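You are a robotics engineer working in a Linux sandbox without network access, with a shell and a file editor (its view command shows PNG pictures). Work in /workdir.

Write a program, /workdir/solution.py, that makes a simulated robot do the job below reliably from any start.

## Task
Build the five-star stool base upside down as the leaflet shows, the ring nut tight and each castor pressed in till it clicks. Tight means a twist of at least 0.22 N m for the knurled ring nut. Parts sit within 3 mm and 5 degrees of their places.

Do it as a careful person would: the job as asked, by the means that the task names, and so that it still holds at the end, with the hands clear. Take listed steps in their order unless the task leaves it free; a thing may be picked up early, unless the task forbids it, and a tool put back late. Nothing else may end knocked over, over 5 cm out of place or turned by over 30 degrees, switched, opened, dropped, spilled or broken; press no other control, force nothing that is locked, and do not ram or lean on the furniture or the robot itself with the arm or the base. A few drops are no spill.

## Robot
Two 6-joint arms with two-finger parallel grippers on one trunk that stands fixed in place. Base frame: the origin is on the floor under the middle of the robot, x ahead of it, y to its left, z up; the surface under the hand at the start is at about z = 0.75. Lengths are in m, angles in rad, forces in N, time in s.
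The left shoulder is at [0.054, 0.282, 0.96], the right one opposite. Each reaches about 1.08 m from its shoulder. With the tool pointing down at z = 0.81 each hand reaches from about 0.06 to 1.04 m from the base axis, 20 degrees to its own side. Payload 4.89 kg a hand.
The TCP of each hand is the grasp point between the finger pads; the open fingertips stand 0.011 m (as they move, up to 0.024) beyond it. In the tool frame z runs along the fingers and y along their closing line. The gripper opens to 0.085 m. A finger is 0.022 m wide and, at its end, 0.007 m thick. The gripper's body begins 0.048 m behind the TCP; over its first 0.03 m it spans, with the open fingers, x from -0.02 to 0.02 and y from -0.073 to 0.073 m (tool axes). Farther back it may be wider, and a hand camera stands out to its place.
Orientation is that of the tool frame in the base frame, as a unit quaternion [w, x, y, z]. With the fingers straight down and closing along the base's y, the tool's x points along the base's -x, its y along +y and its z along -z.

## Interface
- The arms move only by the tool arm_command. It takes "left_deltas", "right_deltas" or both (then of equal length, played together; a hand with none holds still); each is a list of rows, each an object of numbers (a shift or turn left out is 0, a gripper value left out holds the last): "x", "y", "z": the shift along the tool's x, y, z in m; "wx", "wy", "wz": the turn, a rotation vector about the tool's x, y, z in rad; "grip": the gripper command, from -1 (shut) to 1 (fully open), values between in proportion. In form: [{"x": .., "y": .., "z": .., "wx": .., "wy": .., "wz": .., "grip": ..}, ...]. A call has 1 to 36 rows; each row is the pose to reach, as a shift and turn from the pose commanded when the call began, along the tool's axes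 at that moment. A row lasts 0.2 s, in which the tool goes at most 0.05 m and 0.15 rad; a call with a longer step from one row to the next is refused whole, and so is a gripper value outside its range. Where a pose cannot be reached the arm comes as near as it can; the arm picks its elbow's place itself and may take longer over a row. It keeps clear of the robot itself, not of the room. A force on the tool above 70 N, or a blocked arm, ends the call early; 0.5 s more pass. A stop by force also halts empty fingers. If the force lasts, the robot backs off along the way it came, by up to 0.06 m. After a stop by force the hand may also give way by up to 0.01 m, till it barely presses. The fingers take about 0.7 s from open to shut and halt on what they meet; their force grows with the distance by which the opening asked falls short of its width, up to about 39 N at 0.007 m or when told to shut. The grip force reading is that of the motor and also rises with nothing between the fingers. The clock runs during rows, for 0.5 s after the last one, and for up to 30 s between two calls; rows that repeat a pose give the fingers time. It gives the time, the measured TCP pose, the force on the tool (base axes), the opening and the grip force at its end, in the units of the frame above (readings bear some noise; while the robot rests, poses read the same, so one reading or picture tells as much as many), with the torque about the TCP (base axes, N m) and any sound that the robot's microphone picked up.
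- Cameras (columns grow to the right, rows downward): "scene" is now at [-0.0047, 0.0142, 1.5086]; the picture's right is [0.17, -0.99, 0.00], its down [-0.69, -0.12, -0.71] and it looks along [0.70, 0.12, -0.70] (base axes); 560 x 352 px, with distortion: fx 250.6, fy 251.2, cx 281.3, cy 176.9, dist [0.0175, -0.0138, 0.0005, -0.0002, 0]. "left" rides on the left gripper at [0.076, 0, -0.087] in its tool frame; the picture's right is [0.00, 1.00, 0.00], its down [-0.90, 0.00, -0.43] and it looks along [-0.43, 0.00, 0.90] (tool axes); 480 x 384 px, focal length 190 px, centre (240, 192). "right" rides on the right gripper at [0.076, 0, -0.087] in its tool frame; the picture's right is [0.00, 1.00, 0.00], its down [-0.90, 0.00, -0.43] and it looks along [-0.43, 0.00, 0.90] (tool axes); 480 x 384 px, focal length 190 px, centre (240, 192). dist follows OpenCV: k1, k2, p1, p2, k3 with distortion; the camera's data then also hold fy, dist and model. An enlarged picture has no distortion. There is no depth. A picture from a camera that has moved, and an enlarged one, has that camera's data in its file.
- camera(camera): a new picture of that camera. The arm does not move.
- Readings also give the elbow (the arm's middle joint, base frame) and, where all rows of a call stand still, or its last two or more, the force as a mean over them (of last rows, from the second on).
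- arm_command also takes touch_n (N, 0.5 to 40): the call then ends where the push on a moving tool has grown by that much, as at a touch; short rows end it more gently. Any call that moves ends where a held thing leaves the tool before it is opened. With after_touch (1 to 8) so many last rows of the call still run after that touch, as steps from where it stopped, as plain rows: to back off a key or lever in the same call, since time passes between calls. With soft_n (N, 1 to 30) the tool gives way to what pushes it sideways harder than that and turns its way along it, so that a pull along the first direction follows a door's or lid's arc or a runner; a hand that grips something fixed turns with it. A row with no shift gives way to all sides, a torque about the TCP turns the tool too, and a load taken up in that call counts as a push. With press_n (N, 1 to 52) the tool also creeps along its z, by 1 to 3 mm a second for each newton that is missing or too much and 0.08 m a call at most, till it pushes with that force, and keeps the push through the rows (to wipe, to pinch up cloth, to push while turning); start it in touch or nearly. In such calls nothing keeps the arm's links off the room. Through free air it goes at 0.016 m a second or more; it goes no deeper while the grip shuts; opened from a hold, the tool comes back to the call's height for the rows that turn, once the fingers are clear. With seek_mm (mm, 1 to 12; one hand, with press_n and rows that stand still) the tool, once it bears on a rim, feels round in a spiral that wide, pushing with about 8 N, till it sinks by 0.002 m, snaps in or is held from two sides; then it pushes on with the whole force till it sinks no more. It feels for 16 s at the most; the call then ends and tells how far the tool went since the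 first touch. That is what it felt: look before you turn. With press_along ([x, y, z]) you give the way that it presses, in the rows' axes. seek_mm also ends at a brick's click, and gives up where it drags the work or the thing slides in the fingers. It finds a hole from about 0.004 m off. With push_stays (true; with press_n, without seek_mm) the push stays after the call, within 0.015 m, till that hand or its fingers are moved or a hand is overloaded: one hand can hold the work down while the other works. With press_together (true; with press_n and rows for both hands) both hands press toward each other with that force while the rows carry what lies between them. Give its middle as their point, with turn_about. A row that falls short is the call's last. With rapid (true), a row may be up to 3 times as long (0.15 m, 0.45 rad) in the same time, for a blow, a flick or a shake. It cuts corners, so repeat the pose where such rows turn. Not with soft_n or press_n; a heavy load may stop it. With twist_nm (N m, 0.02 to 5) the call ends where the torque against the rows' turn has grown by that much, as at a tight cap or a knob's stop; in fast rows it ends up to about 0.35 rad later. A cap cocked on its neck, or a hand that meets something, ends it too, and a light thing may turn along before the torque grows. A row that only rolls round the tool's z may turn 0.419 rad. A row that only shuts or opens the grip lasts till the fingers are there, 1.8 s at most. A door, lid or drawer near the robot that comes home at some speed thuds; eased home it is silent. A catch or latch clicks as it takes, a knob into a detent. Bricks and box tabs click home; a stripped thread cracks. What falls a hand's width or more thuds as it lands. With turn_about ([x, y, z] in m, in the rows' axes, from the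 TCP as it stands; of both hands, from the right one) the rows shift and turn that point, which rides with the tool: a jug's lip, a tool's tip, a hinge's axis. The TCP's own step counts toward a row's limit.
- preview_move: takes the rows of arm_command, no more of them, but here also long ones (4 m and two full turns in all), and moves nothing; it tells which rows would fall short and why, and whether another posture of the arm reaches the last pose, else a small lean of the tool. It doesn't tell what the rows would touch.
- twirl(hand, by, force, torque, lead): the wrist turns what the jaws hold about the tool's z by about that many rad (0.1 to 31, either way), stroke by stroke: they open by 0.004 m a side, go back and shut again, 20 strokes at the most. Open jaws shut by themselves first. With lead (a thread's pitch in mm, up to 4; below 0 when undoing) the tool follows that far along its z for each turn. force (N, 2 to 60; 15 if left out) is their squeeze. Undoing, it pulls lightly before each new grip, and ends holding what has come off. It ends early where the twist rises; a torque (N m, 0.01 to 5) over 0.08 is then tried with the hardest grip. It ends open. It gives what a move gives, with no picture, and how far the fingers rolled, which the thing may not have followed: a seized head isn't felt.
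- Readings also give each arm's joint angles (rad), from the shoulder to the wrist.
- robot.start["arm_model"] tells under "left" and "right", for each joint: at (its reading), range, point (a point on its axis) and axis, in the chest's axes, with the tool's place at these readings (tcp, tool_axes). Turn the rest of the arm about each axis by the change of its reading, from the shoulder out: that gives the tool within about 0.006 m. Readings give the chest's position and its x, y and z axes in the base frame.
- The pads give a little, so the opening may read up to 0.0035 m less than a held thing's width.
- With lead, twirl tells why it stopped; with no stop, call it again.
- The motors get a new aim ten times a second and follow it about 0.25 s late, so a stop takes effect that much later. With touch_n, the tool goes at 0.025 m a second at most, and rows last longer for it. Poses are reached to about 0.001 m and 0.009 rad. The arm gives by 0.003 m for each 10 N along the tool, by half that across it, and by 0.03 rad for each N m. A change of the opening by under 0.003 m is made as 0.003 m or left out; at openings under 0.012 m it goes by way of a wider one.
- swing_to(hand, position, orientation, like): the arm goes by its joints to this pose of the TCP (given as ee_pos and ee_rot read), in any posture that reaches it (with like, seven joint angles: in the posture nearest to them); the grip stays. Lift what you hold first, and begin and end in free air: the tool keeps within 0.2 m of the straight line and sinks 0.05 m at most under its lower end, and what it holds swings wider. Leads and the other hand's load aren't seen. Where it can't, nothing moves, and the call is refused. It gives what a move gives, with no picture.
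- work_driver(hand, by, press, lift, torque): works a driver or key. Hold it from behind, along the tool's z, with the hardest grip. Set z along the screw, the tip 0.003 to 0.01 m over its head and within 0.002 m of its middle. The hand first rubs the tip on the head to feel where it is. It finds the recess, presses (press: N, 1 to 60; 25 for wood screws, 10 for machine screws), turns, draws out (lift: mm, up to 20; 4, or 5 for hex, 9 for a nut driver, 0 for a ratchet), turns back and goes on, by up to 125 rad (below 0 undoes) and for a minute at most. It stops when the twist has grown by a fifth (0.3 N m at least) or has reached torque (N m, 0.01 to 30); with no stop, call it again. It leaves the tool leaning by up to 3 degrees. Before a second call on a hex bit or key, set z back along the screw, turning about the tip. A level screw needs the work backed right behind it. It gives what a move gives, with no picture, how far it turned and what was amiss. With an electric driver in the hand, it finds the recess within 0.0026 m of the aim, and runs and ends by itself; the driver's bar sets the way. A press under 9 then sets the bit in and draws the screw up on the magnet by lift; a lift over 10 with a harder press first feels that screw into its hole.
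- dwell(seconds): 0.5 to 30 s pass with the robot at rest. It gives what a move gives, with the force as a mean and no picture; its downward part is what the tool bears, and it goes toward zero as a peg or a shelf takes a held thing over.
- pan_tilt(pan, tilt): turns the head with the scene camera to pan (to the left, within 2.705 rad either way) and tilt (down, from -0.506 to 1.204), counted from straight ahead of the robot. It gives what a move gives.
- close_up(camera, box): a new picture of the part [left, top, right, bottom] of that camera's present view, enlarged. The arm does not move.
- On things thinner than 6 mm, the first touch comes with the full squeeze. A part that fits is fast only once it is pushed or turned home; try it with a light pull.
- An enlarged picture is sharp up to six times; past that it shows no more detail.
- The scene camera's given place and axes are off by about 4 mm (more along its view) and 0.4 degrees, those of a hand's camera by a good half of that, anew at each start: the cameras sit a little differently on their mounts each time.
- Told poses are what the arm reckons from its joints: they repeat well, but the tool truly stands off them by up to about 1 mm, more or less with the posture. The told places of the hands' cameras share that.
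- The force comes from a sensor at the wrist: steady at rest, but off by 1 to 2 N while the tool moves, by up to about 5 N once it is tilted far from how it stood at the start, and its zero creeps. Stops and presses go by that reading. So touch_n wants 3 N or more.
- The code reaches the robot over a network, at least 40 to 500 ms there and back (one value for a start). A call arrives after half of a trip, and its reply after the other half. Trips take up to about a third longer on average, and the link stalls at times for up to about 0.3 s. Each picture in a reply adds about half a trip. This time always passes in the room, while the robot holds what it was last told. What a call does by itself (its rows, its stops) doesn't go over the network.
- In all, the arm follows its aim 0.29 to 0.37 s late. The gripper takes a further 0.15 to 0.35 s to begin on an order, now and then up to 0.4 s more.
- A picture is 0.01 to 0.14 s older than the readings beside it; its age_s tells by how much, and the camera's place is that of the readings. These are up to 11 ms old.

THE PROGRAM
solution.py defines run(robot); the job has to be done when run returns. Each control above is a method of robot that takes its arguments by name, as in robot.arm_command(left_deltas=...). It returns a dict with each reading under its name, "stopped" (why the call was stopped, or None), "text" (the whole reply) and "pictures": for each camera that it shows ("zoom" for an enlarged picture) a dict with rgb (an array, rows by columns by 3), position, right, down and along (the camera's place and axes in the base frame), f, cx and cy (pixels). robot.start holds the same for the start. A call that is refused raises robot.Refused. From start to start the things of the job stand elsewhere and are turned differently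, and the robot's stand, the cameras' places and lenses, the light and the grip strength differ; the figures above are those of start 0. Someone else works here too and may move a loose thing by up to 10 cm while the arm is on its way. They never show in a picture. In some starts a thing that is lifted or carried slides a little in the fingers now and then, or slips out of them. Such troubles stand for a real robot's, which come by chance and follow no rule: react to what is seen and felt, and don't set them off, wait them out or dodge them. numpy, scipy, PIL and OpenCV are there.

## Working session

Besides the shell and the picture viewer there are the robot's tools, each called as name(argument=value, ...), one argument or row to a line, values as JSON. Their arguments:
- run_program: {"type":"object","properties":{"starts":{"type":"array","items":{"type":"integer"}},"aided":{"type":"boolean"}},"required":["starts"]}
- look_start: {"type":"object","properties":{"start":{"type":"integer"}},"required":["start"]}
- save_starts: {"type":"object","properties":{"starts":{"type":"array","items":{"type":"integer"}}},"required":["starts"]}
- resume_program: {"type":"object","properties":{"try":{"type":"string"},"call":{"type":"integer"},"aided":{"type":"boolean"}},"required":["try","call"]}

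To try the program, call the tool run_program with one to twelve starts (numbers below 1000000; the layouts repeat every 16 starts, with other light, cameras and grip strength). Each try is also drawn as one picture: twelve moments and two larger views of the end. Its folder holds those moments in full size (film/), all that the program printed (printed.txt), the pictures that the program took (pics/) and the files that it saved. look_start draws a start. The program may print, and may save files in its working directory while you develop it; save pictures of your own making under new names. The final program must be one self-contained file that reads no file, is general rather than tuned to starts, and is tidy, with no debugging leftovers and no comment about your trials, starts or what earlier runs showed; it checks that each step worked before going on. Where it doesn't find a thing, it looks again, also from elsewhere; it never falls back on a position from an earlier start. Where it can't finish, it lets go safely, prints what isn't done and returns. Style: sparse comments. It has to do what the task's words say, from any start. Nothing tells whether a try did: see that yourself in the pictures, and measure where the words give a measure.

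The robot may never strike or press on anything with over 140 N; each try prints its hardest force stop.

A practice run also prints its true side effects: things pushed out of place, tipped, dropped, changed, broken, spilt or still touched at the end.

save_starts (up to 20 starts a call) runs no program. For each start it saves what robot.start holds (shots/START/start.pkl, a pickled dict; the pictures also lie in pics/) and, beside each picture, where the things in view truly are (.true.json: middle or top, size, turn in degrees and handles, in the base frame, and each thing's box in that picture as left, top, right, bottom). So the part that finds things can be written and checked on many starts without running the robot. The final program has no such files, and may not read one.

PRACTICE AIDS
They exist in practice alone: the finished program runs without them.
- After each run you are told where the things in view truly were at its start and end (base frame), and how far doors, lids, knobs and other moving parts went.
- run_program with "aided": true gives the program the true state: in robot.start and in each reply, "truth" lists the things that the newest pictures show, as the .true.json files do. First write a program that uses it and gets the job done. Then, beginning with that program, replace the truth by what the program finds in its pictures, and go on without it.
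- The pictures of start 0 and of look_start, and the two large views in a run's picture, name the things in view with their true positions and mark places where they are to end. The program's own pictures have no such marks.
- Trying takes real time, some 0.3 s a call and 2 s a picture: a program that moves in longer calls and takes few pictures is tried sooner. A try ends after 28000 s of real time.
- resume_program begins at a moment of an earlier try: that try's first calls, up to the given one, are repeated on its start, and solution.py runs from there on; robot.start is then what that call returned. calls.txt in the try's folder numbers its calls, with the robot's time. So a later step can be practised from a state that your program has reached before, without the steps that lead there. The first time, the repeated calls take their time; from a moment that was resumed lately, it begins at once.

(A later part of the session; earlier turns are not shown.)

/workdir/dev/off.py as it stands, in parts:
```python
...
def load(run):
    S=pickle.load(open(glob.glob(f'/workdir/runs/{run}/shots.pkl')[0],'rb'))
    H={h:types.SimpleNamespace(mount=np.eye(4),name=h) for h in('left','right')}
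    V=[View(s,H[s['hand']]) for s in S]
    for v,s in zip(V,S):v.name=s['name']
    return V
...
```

```bash
cd /workdir; for s in 17 19; do echo; grep -E "  nut |twist|torque" runs/017_start$s/log.txt | cut -c1-150; grep -A300 -m1 "carry castor" runs/017_start$s/log.txt | grep -v "see#.* leg" | cut -c1-230 | head -44; done
```

```text
[179 t331 c72]   nut 16.27 56.4 [-0.1 -0.2  0. ] [0.01 0.   0.01]
[188 t350 c73]   nut 9.43 55.7 [ 0.3 -0.4  0.1] [0.03 0.05 0.  ]
[196 t368 c73]   nut 4.6 56.9 [-2.8 -0.8  0.7] [-0.06  0.21  0.02]
[205 t389 c73]   nut -0.55 56.9 [0.5 0.3 2.5] [-0.02  0.11  0.01]
[208 t401 c73]    STOP arm_command stopped in row 12 (left hand): the torque grew by the amount asked; the commanded pose is now the measured one
[208 t401 c73]   twist [-0.14  0.07 -0.11] [0.]
[210 t403 c73]   twist [-2.6  0.2 12.1] [0.41 0.   0.18] [0.67] [737.9 227.4 823.4]
[211 t404 c73]   twist [-1.6 -0.1 10.3] [0.37 0.11 0.39] [-0.33] [738.2 227.4 823.3]
[212 t405 c73]   twist [ 0.   1.1 11.9] [0.05 0.06 0.38] [-1.51] [738.2 227.3 823.3]
[213 t406 c73]   twist [-0.1 -0.1 11.7] [ 0.48 -0.05  0.45] [-2.52] [738.2 227.3 823.2]
[214 t408 c73]   twist [ 0.  -2.1 11.9] [-0.07 -0.03  0.47] [-4.] [738.2 227.4 823.1]
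[305 t540 c84] carry castor right cost 0.21 [ 820.29 -113.83  820.15] to seat [792.98  39.52 767.49] tilts 2.24 0.0
[308 t546 c84]   grip 48.7 49 [0.3 0.  0.6]
[311 t550 c84]   see#110 castor 0.88 moved [ 0.35 -0.75 -1.99] [-0.34 -0.21  0.34] at [792.97  38.31 800.12] tilt 0.5
[311 t550 c84]   see#111 sleeve 0.89 moved [-0.72  0.03  0.03] [-0.  0. -0.] at [792.26  39.55 763.12] tilt 0.0
[311 t550 c84]   off [ 0.71 -1.25 32.6 ] [ 0.17 -0.47  0.  ]
[313 t551 c85]   see#112 castor 0.78 moved [-0.15  1.43  2.31] [ 0.07  0.26 -0.03] at [791.65  41.06 793.56] tilt 0.67
[313 t551 c85]   see#113 sleeve 0.84 moved [0.21 0.3  0.02] [-0. -0. -0.] at [792.48  39.85 763.14] tilt 0.0
[313 t551 c85]   off [-0.83  1.21 26.02] [-0.62  0.25  0.  ]
[315 t553 c85]   see#114 castor 0.8 moved [ 0.14 -0.02 -0.54] [ 0.05  0.02 -0.03] at [792.72  39.78 790.52] tilt 0.31
[315 t553 c85]   see#115 sleeve 0.77 moved [-0.23  0.13  0.01] [-0. -0. -0.] at [792.25  39.98 763.16] tilt 0.0
[315 t553 c85]   off [ 0.47 -0.2  22.97] [ 0.19 -0.24 -0.  ]
[317 t556 c85]   enter [ 0.59  0.32 12.18] [-0.4 -0.2 -0.1] -0.5
[318 t557 c85]    STOP arm_command stopped in row 1 (right hand): TOUCH
[318 t557 c85]   down [ 0.49 -0.26  3.27] [ 0.  -0.3  1.5]
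[319 t558 c85]   swivelled [ 0.39 -0.26  7.67] [ 0.  -0.4  0.5] [ 0.01 -0.08  0.01]
[320 t560 c85]   press 10 [ 0.75 -0.1   6.87] [-0.8 -0.8  9.1]
[321 t562 c85]   press 20 [ 0.93 -0.07  6.47] [-0.7 -0.9 18. ]
[322 t564 c85]    EXTRA arm_command {'heard': 'snap'}
[322 t564 c85]   press 30 [ 1.08 -0.18  5.37] [-3.8 -3.  29.9]
[323 t566 c85]   press 40 [1.3  0.21 5.07] [-4.8 -2.9 39. ]
[324 t568 c85]   press 50 [ 1.65  0.43 -2.83] [-6.2 -3.9 45.2]
[327 t571 c86]   see#116 castor 0.89 moved [-0.15 -0.55  8.72] [-1.1   0.1   0.21] at [793.59  38.72 768.77] tilt 1.29
[327 t571 c86] SETBACK a castor did not click
[344 t590 c87]   star 0.71 [-0.23  0.18  0.  ] 0.0
[346 t595 c88]   see#122 castor 0.9 moved [ 0.14 -2.45 -2.99] [-8.7  -2.79  0.16] at [796.69  28.27 764.21] tilt 10.42
[349 t602 c88]   grip 48.7 49 [-0.3  0.3  0.6]
[350 t602 c88]   swivelled [  4.34 -12.75   1.04] [-0.5  0.3  0.6] [-0.05 -0.05  0.03]
[351 t604 c88]   press 10 [  4.44 -12.75   1.04] [-2.2  1.1  9.9]
[352 t606 c88]   press 20 [  4.54 -12.75   1.04] [-4.3  2.2 18.9]
[353 t608 c88]   press 30 [  4.64 -12.85   0.94] [-6.5  3.1 29.8]
[354 t610 c88]   press 40 [  5.19 -13.15   0.64] [-7.   2.5 38.1]
[355 t612 c88]   press 50 [  5.66 -14.13  -3.05] [-11.6   4.9  50.7]
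[358 t615 c89]   see#123 castor 0.89 moved [-0.55  0.76  4.29] [  20.41  -65.66 -166.17] at [812.19 -19.91 785.03] tilt 33.65
[358 t615 c89] SETBACK a castor did not click
[375 t636 c90]   star 0.72 [ 0.29 -0.16  0.  ] 0.0
[377 t643 c92]   see#129 castor 0.94 moved [-0.91  1.21 -0.32] [-15.51  48.94 172.49] at [793.81  40.23 766.3 ] tilt 0.5
[381 t656 c92]   grip 49.2 49 [0.  0.2 2.9]
[382 t657 c92]   swivelled [ 0.55 -0.52  3.08] [0.1 0.1 3.8] [-0.09  0.13  0.22]
[383 t659 c92]   press 10 [ 0.45 -0.52  3.08] [-0.4  0.6  8.9]
[384 t661 c92]   press 20 [ 0.78 -0.63  2.98] [-2.8  1.6 19.5]
[385 t663 c92]   press 30 [ 1.09 -0.69  2.79] [-5.4  3.  30.6]
[386 t665 c92]   press 40 [ 1.7  -0.92  2.5 ] [-8.7  4.7 39.4]
[387 t666 c92]   press 50 [ 2.58 -2.45 -4.29] [-10.    4.4  50.1]
[390 t670 c92]   see#130 castor 0.88 moved [-0.94  0.53  6.94] [0.26 0.58 0.53] at [794.13  39.01 765.99] tilt 0.26

[178 t358 c68]   nut 16.48 55.3 [ 0.5 -0.6  2.1] [0.07 0.11 0.01]
[186 t378 c69]   nut 10.94 56.8 [ 0.8 -0.3 -0.8] [0.04 0.1  0.02]
[194 t398 c69]   nut 5.62 56.8 [ 0.2 -0.3  0.5] [0.02 0.02 0.  ]
[202 t418 c69]   nut -0.04 55.3 [1.5 3.1 1.5] [ 0.05 -0.11  0.  ]
[205 t430 c69]    STOP arm_command stopped in row 11 (left hand): the torque grew by the amount asked; the commanded pose is now the measured one
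[205 t430 c69]   twist [-0.33 -0.37 -0.08] [0.07]
[207 t432 c69]   twist [-0.8  1.2 13.9] [-0.82  0.27  0.17] [6.54] [726.3 226.8 823.5]
[208 t434 c69]   twist [ 0.  -2.1  9.9] [ 0.73 -0.25 -0.23] [5.52] [726.2 226.5 823.4]
[209 t435 c69]   twist [ 1.3 -3.8 10.8] [ 0.97 -0.26 -0.04] [4.12] [726.  226.5 823. ]
[210 t436 c69]   twist [-2.  -0.9 13.4] [-0.77  0.31  0.35] [3.85] [726.  226.5 822.6]
[211 t438 c69]   twist [ 0.7 -0.8 12.5] [-0.39  0.28  0.67] [2.64] [726.1 226.5 822.5]
[304 t588 c79] carry castor right cost 4.53 [ 599.05 -217.53  783.01] to seat [782.15  39.57 767.82] tilts 42.0 48.0
[307 t595 c79]   grip 57.5 58.03 [-0.6  0.   0.3]
[310 t601 c80]   see#107 castor 0.91 moved [ 0.68 -0.42 -0.41] [-0.1   0.03 -0.17] at [783.97  38.73 801.83] tilt 0.05
[310 t601 c80]   see#108 sleeve 0.9 moved [ 0.15 -0.5  -0.02] [0. 0. 0.] at [782.3   39.08 763.41] tilt 0.0
[310 t601 c80]   off [ 1.67 -0.35 34.03] [-0.02  0.05  0.  ]
[312 t602 c80]   see#109 castor 0.89 moved [-0.2  -0.14  0.26] [ 0.18  0.07 -0.14] at [781.97  39.3  791.27] tilt 0.16
[312 t602 c80]   see#110 sleeve 0.77 moved [ 0.27 -0.56  0.  ] [0. 0. 0.] at [782.57  38.52 763.41] tilt 0.0
[312 t602 c80]   off [-0.6   0.79 23.47] [ 0.16 -0.02 -0.  ]
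[314 t605 c80]   enter [ 0.14 -0.71 13.38] [ 0.3  1.4 -0.3] -0.7
[315 t607 c80]    STOP arm_command stopped in row 1 (right hand): TOUCH
[315 t607 c80]   down [-0.07 -0.3   1.87] [0.9 0.8 1.9]
[320 t621 c80]   see#111 castor 0.89 moved [ 0.19  1.02 -1.52] [0.5  0.1  0.58] at [782.71  39.62 768.08] tilt 0.18
[323 t628 c80]   grip 48.8 49 [-0.3 -0.2  0.2]
[324 t632 c80]   swivelled [1.13 0.46 4.37] [-0.5  2.5  1.7] [-0.01  0.03  0.02]
[325 t634 c80]   press 10 [1.35 0.25 4.07] [-2.8  4.9  9.9]
[326 t636 c80]   press 20 [1.61 0.79 3.68] [-2.8  4.4 18.7]
[327 t638 c80]    EXTRA arm_command {'heard': 'snap'}
[327 t638 c80]   press 30 [1.35 0.88 2.88] [-5.5  7.1 29.9]
[328 t640 c80]   press 40 [2.02 0.76 2.48] [-8.3  8.2 39. ]
[329 t642 c80]   press 50 [ 3.03 -1.67 -3.7 ] [-9.9  4.9 50. ]
[332 t646 c81]   see#112 castor 0.85 moved [-1.27  0.88  6.04] [10.01  3.61  0.06] at [780.75  47.61 769.54] tilt 9.8
[332 t646 c81] SETBACK a castor did not click
[349 t667 c82]   star 0.76 [ 0.58 -1.08  0.  ] 0.0
[351 t673 c83]   see#118 castor 0.94 moved [-2.46 -1.03  0.2 ] [  5.46 -16.83 177.87] at [793.29   9.49 765.76] tilt 1.56
[355 t686 c83]   grip 49.3 49 [1.5 0.2 0.5]
[356 t691 c83]    STOP arm_command stopped in row 19 (left hand): the held thing left the tool; the commanded pose is now the measured one
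[356 t691 c83]   swivelled [-25.73  15.2    3.18] [3.6 1.  0.1] [ 0.08  0.02 -0.04]
[357 t693 c83]   press 10 [-25.33  14.8  -21.92] [ 0.8 -0.8  1. ]
[358 t695 c83]   press 20 [-23.68  14.21 -39.63] [ 7.8 -2.8  6.3]
[359 t697 c83]   press 30 [-24.93  14.55 -53.95] [-5.5  0.4 29. ]
[360 t699 c83]   press 40 [-24.93  14.55 -53.95] [-8.9  2.  40.3]
[361 t701 c83]   press 50 [-24.93  14.55 -53.95] [-11.3   3.3  49.4]
[364 t705 c84]   see#119 castor 0.29 moved [-17.95   4.65  23.37] [3.93 8.62 2.23] at [733.17  61.84 736.02] tilt 7.94
[364 t705 c84] SETBACK a castor did not click
[381 t728 c85] SETBACK the base was not found
[396 t746 c86] SETBACK the base was not found
[397 t751 c86] END real 880.88
```

```bash
cd /workdir; python3 - <<'E'
import pickle
for s in 17,19:
    T=pickle.load(open(f'runs/017_start{s}/truth.pkl','rb'))
    print(type(T[0][1]), set(k for c,t in T for x in (t if isinstance(t,list) else t['things']) for k in x))
    for c,t in T:
        t=t if isinstance(t,list) else t['things']
        if 170<c<226: print(c,[(x['name'][:8],x['centre'],x['yaw']) for x in t if 'nut' in x['name'] or 'hub' in x['name']])
E
```

```text
<class 'list'> {'foot_top_z', 'name', 'yaw', 'centre', 'size', 'tilt'}
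176 [('slotted ', [0.735, 0.224, 0.783], 161.0)]
185 [('slotted ', [0.735, 0.224, 0.783], 161.0)]
194 [('slotted ', [0.735, 0.224, 0.783], 161.0)]
201 [('slotted ', [0.736, 0.224, 0.783], 161.0)]
217 [('slotted ', [0.738, 0.223, 0.783], 158.0)]
219 [('slotted ', [0.738, 0.223, 0.783], 158.0)]
221 [('slotted ', [0.738, 0.223, 0.783], 158.0)]
<class 'list'> {'foot_top_z', 'name', 'yaw', 'centre', 'size', 'tilt'}
176 [('slotted ', [0.725, 0.233, 0.783], 18.0)]
184 [('slotted ', [0.725, 0.233, 0.783], 16.0)]
192 [('slotted ', [0.725, 0.233, 0.783], 16.0)]
200 [('slotted ', [0.724, 0.232, 0.783], 17.0)]
214 [('slotted ', [0.725, 0.23, 0.783], 15.0)]
216 [('slotted ', [0.725, 0.23, 0.783], 15.0)]
218 [('slotted ', [0.725, 0.23, 0.783], 15.0)]
224 [('slotted ', [0.725, 0.23, 0.783], 15.0)]
```

View /workdir/runs/017_start19/film.png

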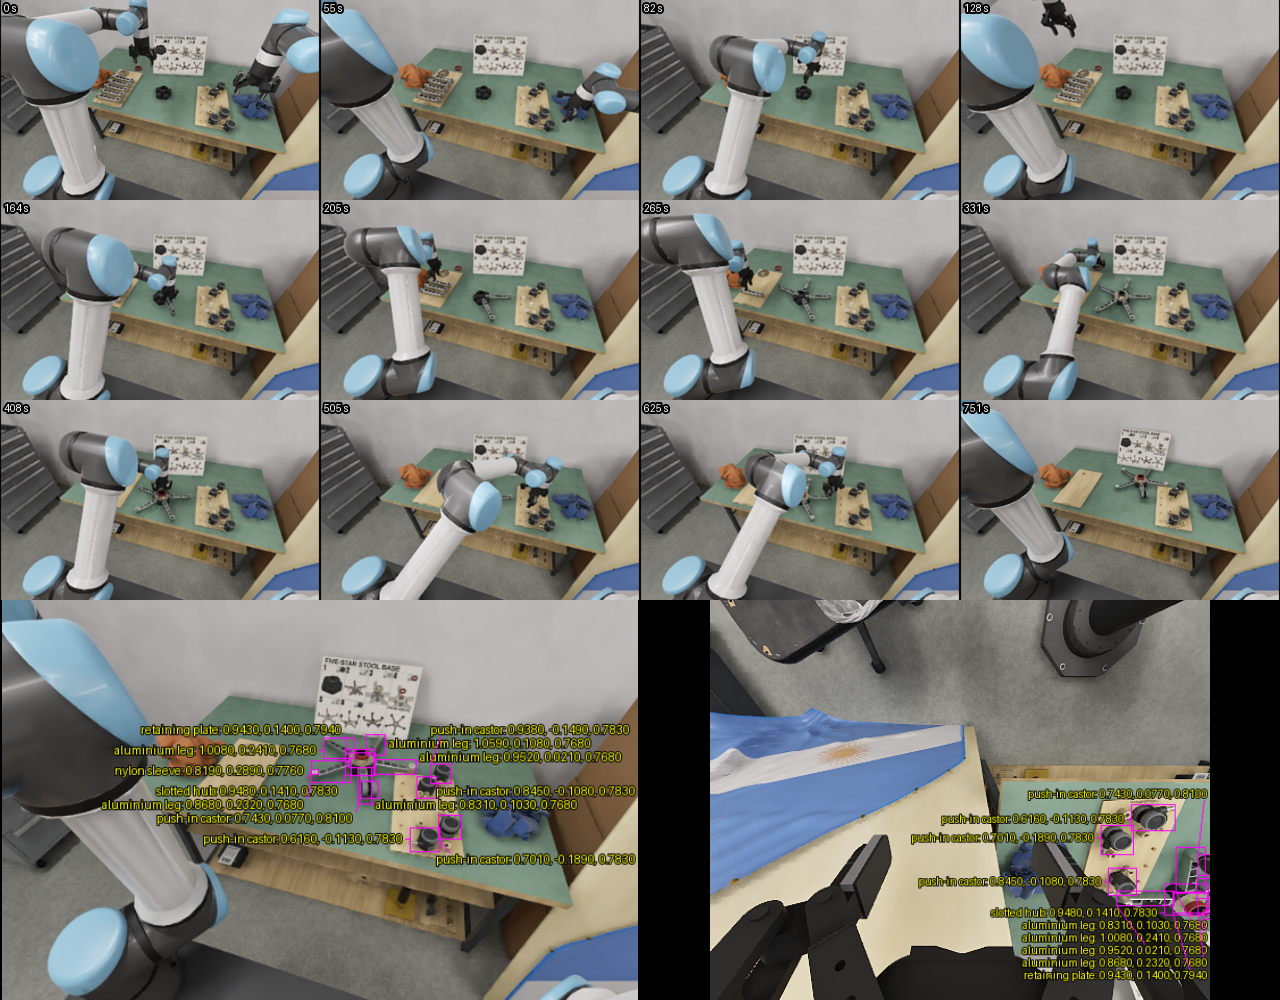

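```bash
cd /workdir && ls && wc -l src/*.py dev/*.py && cat src/10_geom.py src/20_shapes.py
```

```text
build.py
dev
pics
runs
shots
solution.py
src
start0
tools_truth.py
    93 src/10_geom.py
   260 src/20_shapes.py
   307 src/30_vision.py
   138 src/40_bench.py
   136 src/50_arm.py
   199 src/60_plan.py
   396 src/70_job.py
    35 dev/base.py
   122 dev/dimfit.py
    11 dev/ed.py
    13 dev/f1.py
    27 dev/f2.py
    33 dev/f3.py
    16 dev/f4.py
    11 dev/f5.py
    40 dev/f6.py
     3 dev/full.py
    48 dev/hooks.py
    26 dev/off.py
    20 dev/p1.py
    29 dev/p2.py
    18 dev/p3.py
    34 dev/p4.py
    19 dev/rec.py
    37 dev/s1.py
     9 dev/s2.py
    14 dev/s3.py
    24 dev/s4.py
    17 dev/s5.py
    12 dev/sheet.py
  1533 dev/sol.py
     9 dev/t1.py
    12 dev/t2.py
    13 dev/t3.py
     5 dev/t4.py
    19 dev/t5.py
     6 dev/t6.py
     9 dev/t7.py
     4 dev/v0.py
     5 dev/v1.py
     6 dev/v2.py
  3768 total
"""Builds the five-star stool base: hub, legs, plate, ring nut, sleeves, castors.

Parts are found and measured by fitting edge models to the hand cameras' pictures.
Lengths are in mm, angles in rad, and poses are 4 x 4 matrices in the base frame.
"""
from collections import namedtuple
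from functools import cached_property, reduce
from itertools import cycle, product

import cv2
import numpy as np
from numpy.linalg import inv, norm
from scipy.spatial.transform import Rotation

X, Y, Z = np.eye(3)
DEG = np.pi / 180
TABLE = 750.0
BOARD = 9.0


# ---------------------------------------------------------------- geometry

def shift(*offset):
    pose = np.eye(4)
    pose[:3, 3] = np.hstack(offset)
    return pose


def turn(vector):
    pose = np.eye(4)
    pose[:3, :3] = cv2.Rodrigues(np.array(vector, float))[0]
    return pose


def frame(x, y, z, origin):
    pose = np.eye(4)
    pose[:3] = np.column_stack([x, y, z, origin])
    return pose


def apply(pose, points):
    """Points carried by one pose or by each of a stack of poses."""
    moved = np.asarray(points) @ np.swapaxes(pose[..., :3, :3], -1, -2)
    return moved + (pose[..., None, :3, 3] if np.ndim(points) > 1 else pose[..., :3, 3])


def about(point, vector):
    return shift(point) @ turn(vector) @ shift(-np.asarray(point))


def rotvec(pose):
    return Rotation.from_matrix(pose[:3, :3]).as_rotvec()


def unit(v):
    return v / (norm(v, axis=-1, keepdims=True) + 1e-12)


def bend(a, b):
    """The shortest turn from one direction to another."""
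    return unit(np.cross(a, b)) * np.arccos(np.clip(a @ b, -1, 1))


def attitude_of(pose):
    return shift(-pose[:3, 3]) @ pose


def level(angle):
    return np.array([np.cos(angle), np.sin(angle), 0])


def tilt_of(pose):
    return np.arccos(np.clip(pose[..., 2, 2], -1, 1))


def spins(step, span=360):
    return [turn(Z * a * DEG) for a in np.arange(0, span, step)]


def leans(*angles):
    return [np.eye(4)] + [turn(level(a * DEG) * b * DEG) for b in angles for a in range(0, 360, 45)]


def around(point, radius):
    return point + radius * unit(np.array(list(product((-1.0, 0, 1), repeat=3))))


def disc(radius, step):
    side = np.arange(-(radius // step), radius // step + 1) * step
    x, y = np.meshgrid(side, side)
    return np.dstack([x, y, 0.0 * x])[np.hypot(x, y) <= radius]


# ---------------------------------------------------------------- part models

def slab(v, low, high):
    return np.abs(v - (low + high) / 2) - (high - low) / 2


def common(*distances):
    return reduce(np.maximum, distances)


def joined(*distances):
    return reduce(np.minimum, distances)


def radial(x, y):
    return np.sqrt(x * x + y * y)


def ring(radius, z, x=0, y=0, arc=(0, 360), spacing=2.0):
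    count = max(int((arc[1] - arc[0]) * DEG * radius / spacing), 20)
    a = np.linspace(*arc, count, endpoint=False) * DEG
    return np.column_stack([x + radius * np.cos(a), y + radius * np.sin(a), z + 0 * a,
                            -np.sin(a), np.cos(a), 0 * a])


def line(*corners, spacing=2.0):
    rows = []
    for p, q in zip(np.array(corners, float), np.array(corners[1:], float)):
        count = max(int(norm(q - p) / spacing), 2)
        part = (np.arange(count)[:, None] + 0.7) / (count + 0.4)
        rows.append(np.hstack([p + part * (q - p), np.tile(unit(q - p), (count, 1))]))
    return np.vstack(rows)


def placed(pose, edges):
    edges = np.vstack(edges)
    return np.hstack([apply(pose, edges[:, :3]), edges[:, 3:] @ pose[:3, :3].T])


def mirrored(*edges):
    return [*edges, placed(np.diag([1.0, -1, 1, 1]), edges)]


class Shape:
    """A rigid part: a distance function, sharp edges (point, tangent), and the blunt edges and round
    flanks that show in profile only. Twins are turns after which it looks much the same, and its stroke
    is how far it goes into its seat."""
    RAY = np.cumsum(np.geomspace(0.8, 5, 48)).astype(np.float32)
    blunt = flanks = twins = ()
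    round = False
    rests = (np.eye(4),)
    yaws = (np.eye(4),)
    grain, cover, sure = 3.0, 0.25, 0.55
    stroke = 0.0

    def __init__(self):
        self.edges = np.vstack(self.edges)
        self.middle = np.array(self.middle, float)
        self.radius = norm(self.edges[:, :3] - self.middle, axis=1).max()
        _, first = np.unique(self.edges[:, :3] // 7, axis=0, return_index=True)
        self.hull = self.edges[first, :3]
        self.sketches = {}

    def hides(self, points, eye):
        points = points.astype(np.float32)
        ray = unit(eye.astype(np.float32) - points)
        steps = self.RAY[self.RAY < 1.5 * self.radius]
        x, y, z = (points[:, k, None] + ray[:, k, None] * steps for k in range(3))
        return (self.solid(x, y, z) < -0.2).any(axis=1)

    def outline(self, eye):
        """The edges that show from a point given in the part's own frame."""
        edges = [self.edges]
        for edge in self.blunt:
            edges.append(edge[self.solid(*(edge[:, :3] + 1.5 * unit(edge[:, :3] - eye)).T) > -0.15])
        for pose, radius, low, high in self.flanks:
            x, y, _ = apply(inv(pose), eye)
            half = np.arccos(min(radius / (np.hypot(x, y) + 1e-9), 1))
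            for side in (-half, half):
                foot = radius * level(np.arctan2(y, x) + side)
                edge = placed(pose, [line(foot + Z * low, foot + Z * high, spacing=1.2)])
                edges.append(edge[self.solid(*edge[:, :3].T) < 0.5])
        edges = np.vstack(edges)
        edges = edges[np.abs((unit(eye - edges[:, :3]) * edges[:, 3:]).sum(axis=1)) < 0.96]
        return edges[~self.hides(edges[:, :3], eye)]

    def sketch(self, eye):
        """A thinned outline, shared between nearby viewpoints."""
        offset = eye - self.middle
        key = (*np.round(unit(offset) * 6).astype(int), round(2 * np.log(norm(offset))))
        if key not in self.sketches:
            edges = self.outline(eye)
            edges = edges if len(edges) > 20 else self.edges
            self.sketches[key] = edges[np.linspace(0, len(edges) - 1, 110).astype(int)]
        return self.sketches[key]

    def distance(self, pose, points):
        local = (points - pose[:3, 3]) @ pose[:3, :3]
        return self.solid(local[..., 0], local[..., 1], local[..., 2])

    def bottom(self, pose):
        return apply(pose, self.edges[:, :3])[:, 2].min()


class Hub(Shape):
    name, colours, middle, yaws = 'hub', ('dark',), (0, 0, 36), spins(6, 72)
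    edges = [placed(spin, mirrored(
        line((27.24, 0, 36), (27.24, 11.4, 36), (39.1, 11.4, 36), (39.1, 6.5, 36),
             (52.36, 6.5, 36), (52.36, 30.3, 36), (48.69, 35.37, 36)),
        line((52.36, 0, 1.6), (52.36, 30.3, 1.6), (48.69, 35.37, 1.6), spacing=3),
        line((52.36, 6.5, 6), (52.36, 6.5, 35), spacing=4))) for spin in spins(72)]
    edges += [ring(18.67, 65.8)]

    @staticmethod
    def solid(x, y, z):
        r = radial(x, y)
        a = np.abs((np.arctan2(y, x) + 36 * DEG) % (72 * DEG) - 36 * DEG)
        u, v = r * np.cos(a), r * np.sin(a)
        body = common(u - 52.36, r * np.cos(a - 36 * DEG) - 60.18, slab(z, 0, 36))
        slot = common(4 - z, 27.24 - u, joined(v - 6.5, common(u - 39.1, v - 11.4)))
        return joined(common(body, -slot), common(r - 22.4, r + z - 86, slab(z, 0, 65.8)))


class Leg(Shape):
    """Its frame is the hub's when it sits in the first slot."""
    name, colours, middle, yaws = 'leg', ('dark', 'light'), (118, 0, 28), spins(4)
    flanks = [(shift(193, 0, 0), 15.25, 4, 32)]
    grain, stroke = 4.0, 33.5

    def __init__(self):
        def rim(x, inset=0.0, drop=0.0):
            return x, self.half_width(x) - inset, self.height(x) - drop

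        half = [line((27.7, 0, 36), (27.7, 10.95, 36), (38.7, 10.95, 36), (38.7, 6.05, 36),
                     (53.2, 6.05, 36), rim(53.2), spacing=1.2),
                line(rim(53.2, drop=1), rim(177, drop=1), spacing=4),
                line((27.7, 10.95, 9), (27.7, 10.95, 36), spacing=3),
                line((53.2, 14.6, 33), (53.2, 14.6, 0), (177, 9.5, 0), spacing=8)]
        for near in 59.56 + 28.69 * np.arange(4):
            a, b = rim(near, 2.67), rim(near + 24.54, 2.67)
            half.append(line((a[0], 0, a[2]), a, b, (b[0], 0, b[2]), spacing=2.5))
        self.edges = mirrored(*half) + [ring(15.35, 33.8, 193, spacing=1.2), ring(8.0, 33.3, 193)]
        super().__init__()

    @staticmethod
    def half_width(x):
        return 14.64 - 0.04167 * (x - 53)

    @staticmethod
    def height(x):
        return 35.9 - 0.0913 * (x - 53)

    def solid(self, x, y, z):
        v = np.abs(y)
        tee = joined(common(slab(x, 27.7, 38.7), v - 10.95), common(slab(x, 30, 56), v - 6.05))
        beam = common(slab(x, 53.2, 181), v - self.half_width(x), z - self.height(x) + 1, -z)
        boss = common(slab(radial(x - 193, y), 8.3, 15.25), slab(z, 0, 33.8))
        return joined(common(tee, slab(z, 5, 36)), beam, boss)


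class Plate(Shape):
    name, colours, middle, round = 'retaining plate', ('light', 'wood'), (0, 0, 10), True
    stroke = 30.0
    edges = [ring(48.45, 4.2), ring(48.45, 0, spacing=6), ring(27.7, 16), ring(22.86, 16),
             ring(22.86, 1.4)]

    @staticmethod
    def solid(x, y, z):
        r = radial(x, y)
        return joined(common(slab(r, 22.86, 48.45), slab(z, 0, 4.2)),
                      common(slab(r, 22.86, 27.7), slab(z, 0, 16)))


class Nut(Shape):
    name, colours, middle, round = 'ring nut', ('red',), (0, 0, 8), True
    stroke = 14.0
    edges = [ring(28.17, 15.4), ring(22.6, 15.4), ring(22.6, 1.5), ring(28.17, 0.5, spacing=4)]

    @staticmethod
    def solid(x, y, z):
        return common(slab(radial(x, y), 22.6, 28.17), slab(z, 0, 15.4))


class Sleeve(Shape):
    name, colours, middle, round = 'sleeve', ('light',), (0, 0, 15), True
    rests = [np.eye(4)] + [spin @ turn(Y * 80 * DEG) for spin in spins(15)] + [turn(Y * np.pi)]
    edges = [ring(11.5, 23.5, spacing=1.2), ring(11.5, 20, spacing=1.5), ring(5.7, 22.6, spacing=1.2),
             ring(7.7, 0.6, spacing=1.2)]
    flanks = [(np.eye(4), 8.0, 2.5, 20)]
    grain, stroke = 2.0, 20.0

    @staticmethod
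    def solid(x, y, z):
        r = radial(x, y)
        outer = joined(common(r - 8, r - z - 7.1, slab(z, 0, 23)), common(r - 11.5, slab(z, 20, 23.5)))
        return common(outer, 5.7 + np.maximum(z - 22.6, 0) - r)


class Castor(Shape):
    """Its origin is the stem's tip; the stem runs along z and the wheels trail along x."""
    name, colours, middle, yaws = 'castor', ('dark',), (16, 0, 58.1), spins(12)
    stroke = 19.1
    AXLE = frame(Z, -X, -Y, middle)
    rests = [turn(X * 90 * DEG), turn(X * -90 * DEG), turn(Y * 108 * DEG), turn(Y * -73 * DEG)]
    twins = [turn(Y * a * DEG) @ flip for a in range(0, 360, 4) for flip in spins(180)]
    edges = mirrored(placed(AXLE, [
        ring(15.86, 24.5, spacing=3), ring(20.86, 24.5), ring(23.4, 6.86), ring(29.3, 21.1, arc=(98, 256)),
        line((-4, 29, 0), (-4, 29, 21), spacing=1.5), line((-7.1, -28.4, 0), (-7.1, -28.4, 21), spacing=1.5),
        line((-3.6, 26, 0), (-3.6, 26, 21)), line((-6.4, -25.4, 0), (-6.4, -25.4, 21))]))
    edges += [ring(4.2, 0), ring(9, 19.1), ring(9, 21.6)]
    blunt = mirrored(placed(AXLE, [ring(23.44, 24.5), ring(24.88, 23.05), ring(24.88, 8.3)]))
    flanks = [(AXLE, 24.9, 9, 22), (AXLE, 24.9, -22, -9), (AXLE, 29.3, -21, 21),
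              (np.eye(4), 5.45, 2, 18), (np.eye(4), 9.15, 22, 32)]

    @staticmethod
    def solid(x, y, z):
        r, q, v = radial(x - 16, z - 58.1), radial(x, y), np.abs(y)
        wheels = common(r - 24.88, slab(v, 6.86, 24.5), (r + np.abs(v - 15.68) - 32.25) * 0.7)
        hood = common(slab(r, 26.2, 29.3), v - 21.1, z + 0.054 * x - 53.4)
        stem = joined(common(q - 5.4, q - z - 4.2, slab(z, 0, 30)), common(q - 9, slab(z, 19.1, 42)))
        return joined(wheels, hood, stem, common(r - 20, v - 7))


class Board(Shape):
    """A plywood board with round posts, each given as x, y, radius and height."""
    colours, middle, grain = ('wood',), (0, 0, BOARD), 6.0
    yaws = [turn(Z * a * DEG) for a in range(-40, 41, 2)]

    def __init__(self, name, length, posts):
        self.name, self.half, self.posts = name, (length / 2, 107.3), posts
        a, b = self.half
        self.edges = mirrored(line((a, 0, BOARD), (a, b, BOARD), (-a, b, BOARD), (-a, 0, BOARD), spacing=5))
        self.edges += [ring(radius, height, x, y)[::2] for x, y, radius, height in posts if radius > 10]
        super().__init__()

    def solid(self, x, y, z):
        posts = [common(radial(x - a, y - b) - radius, z - height) for a, b, radius, height in self.posts]
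        return joined(common(np.abs(x) - self.half[0], np.abs(y) - self.half[1], z - BOARD), *posts)

    def bottom(self, pose):
        return pose[2, 3]


class Leaflet(Shape):
    name, colours, middle, grain, yaws = 'leaflet', ('light',), (10, 0, 17), 8.0, Board.yaws
    edges = mirrored(line((0, 0, 0), (0, 212, 0), (60, 212, 104), spacing=6))

    @staticmethod
    def solid(x, y, z):
        return common(slab(x, 0, 191), np.abs(y) - 212, z - 262, 0.5 * z - 0.866 * x)


HUB, LEG, PLATE, NUT, SLEEVE, CASTOR, LEAFLET = Hub(), Leg(), Plate(), Nut(), Sleeve(), Castor(), Leaflet()
KIT = {HUB: 1, LEG: 5, PLATE: 1, NUT: 1, SLEEVE: 5, CASTOR: 5}
HOLDERS = [(-149.5 + 70 * k, 20 if k % 2 else -51.5, 11.5, 27.0) for k in range(5)]
LEG_BOARD = Board('leg board', 410, [(151, 41, 11.5, 19.0)])
CASTOR_BOARD = Board('castor board', 369, HOLDERS + [(-149 + 67.5 * k, 76.5, 5, 17.0) for k in range(5)])
```

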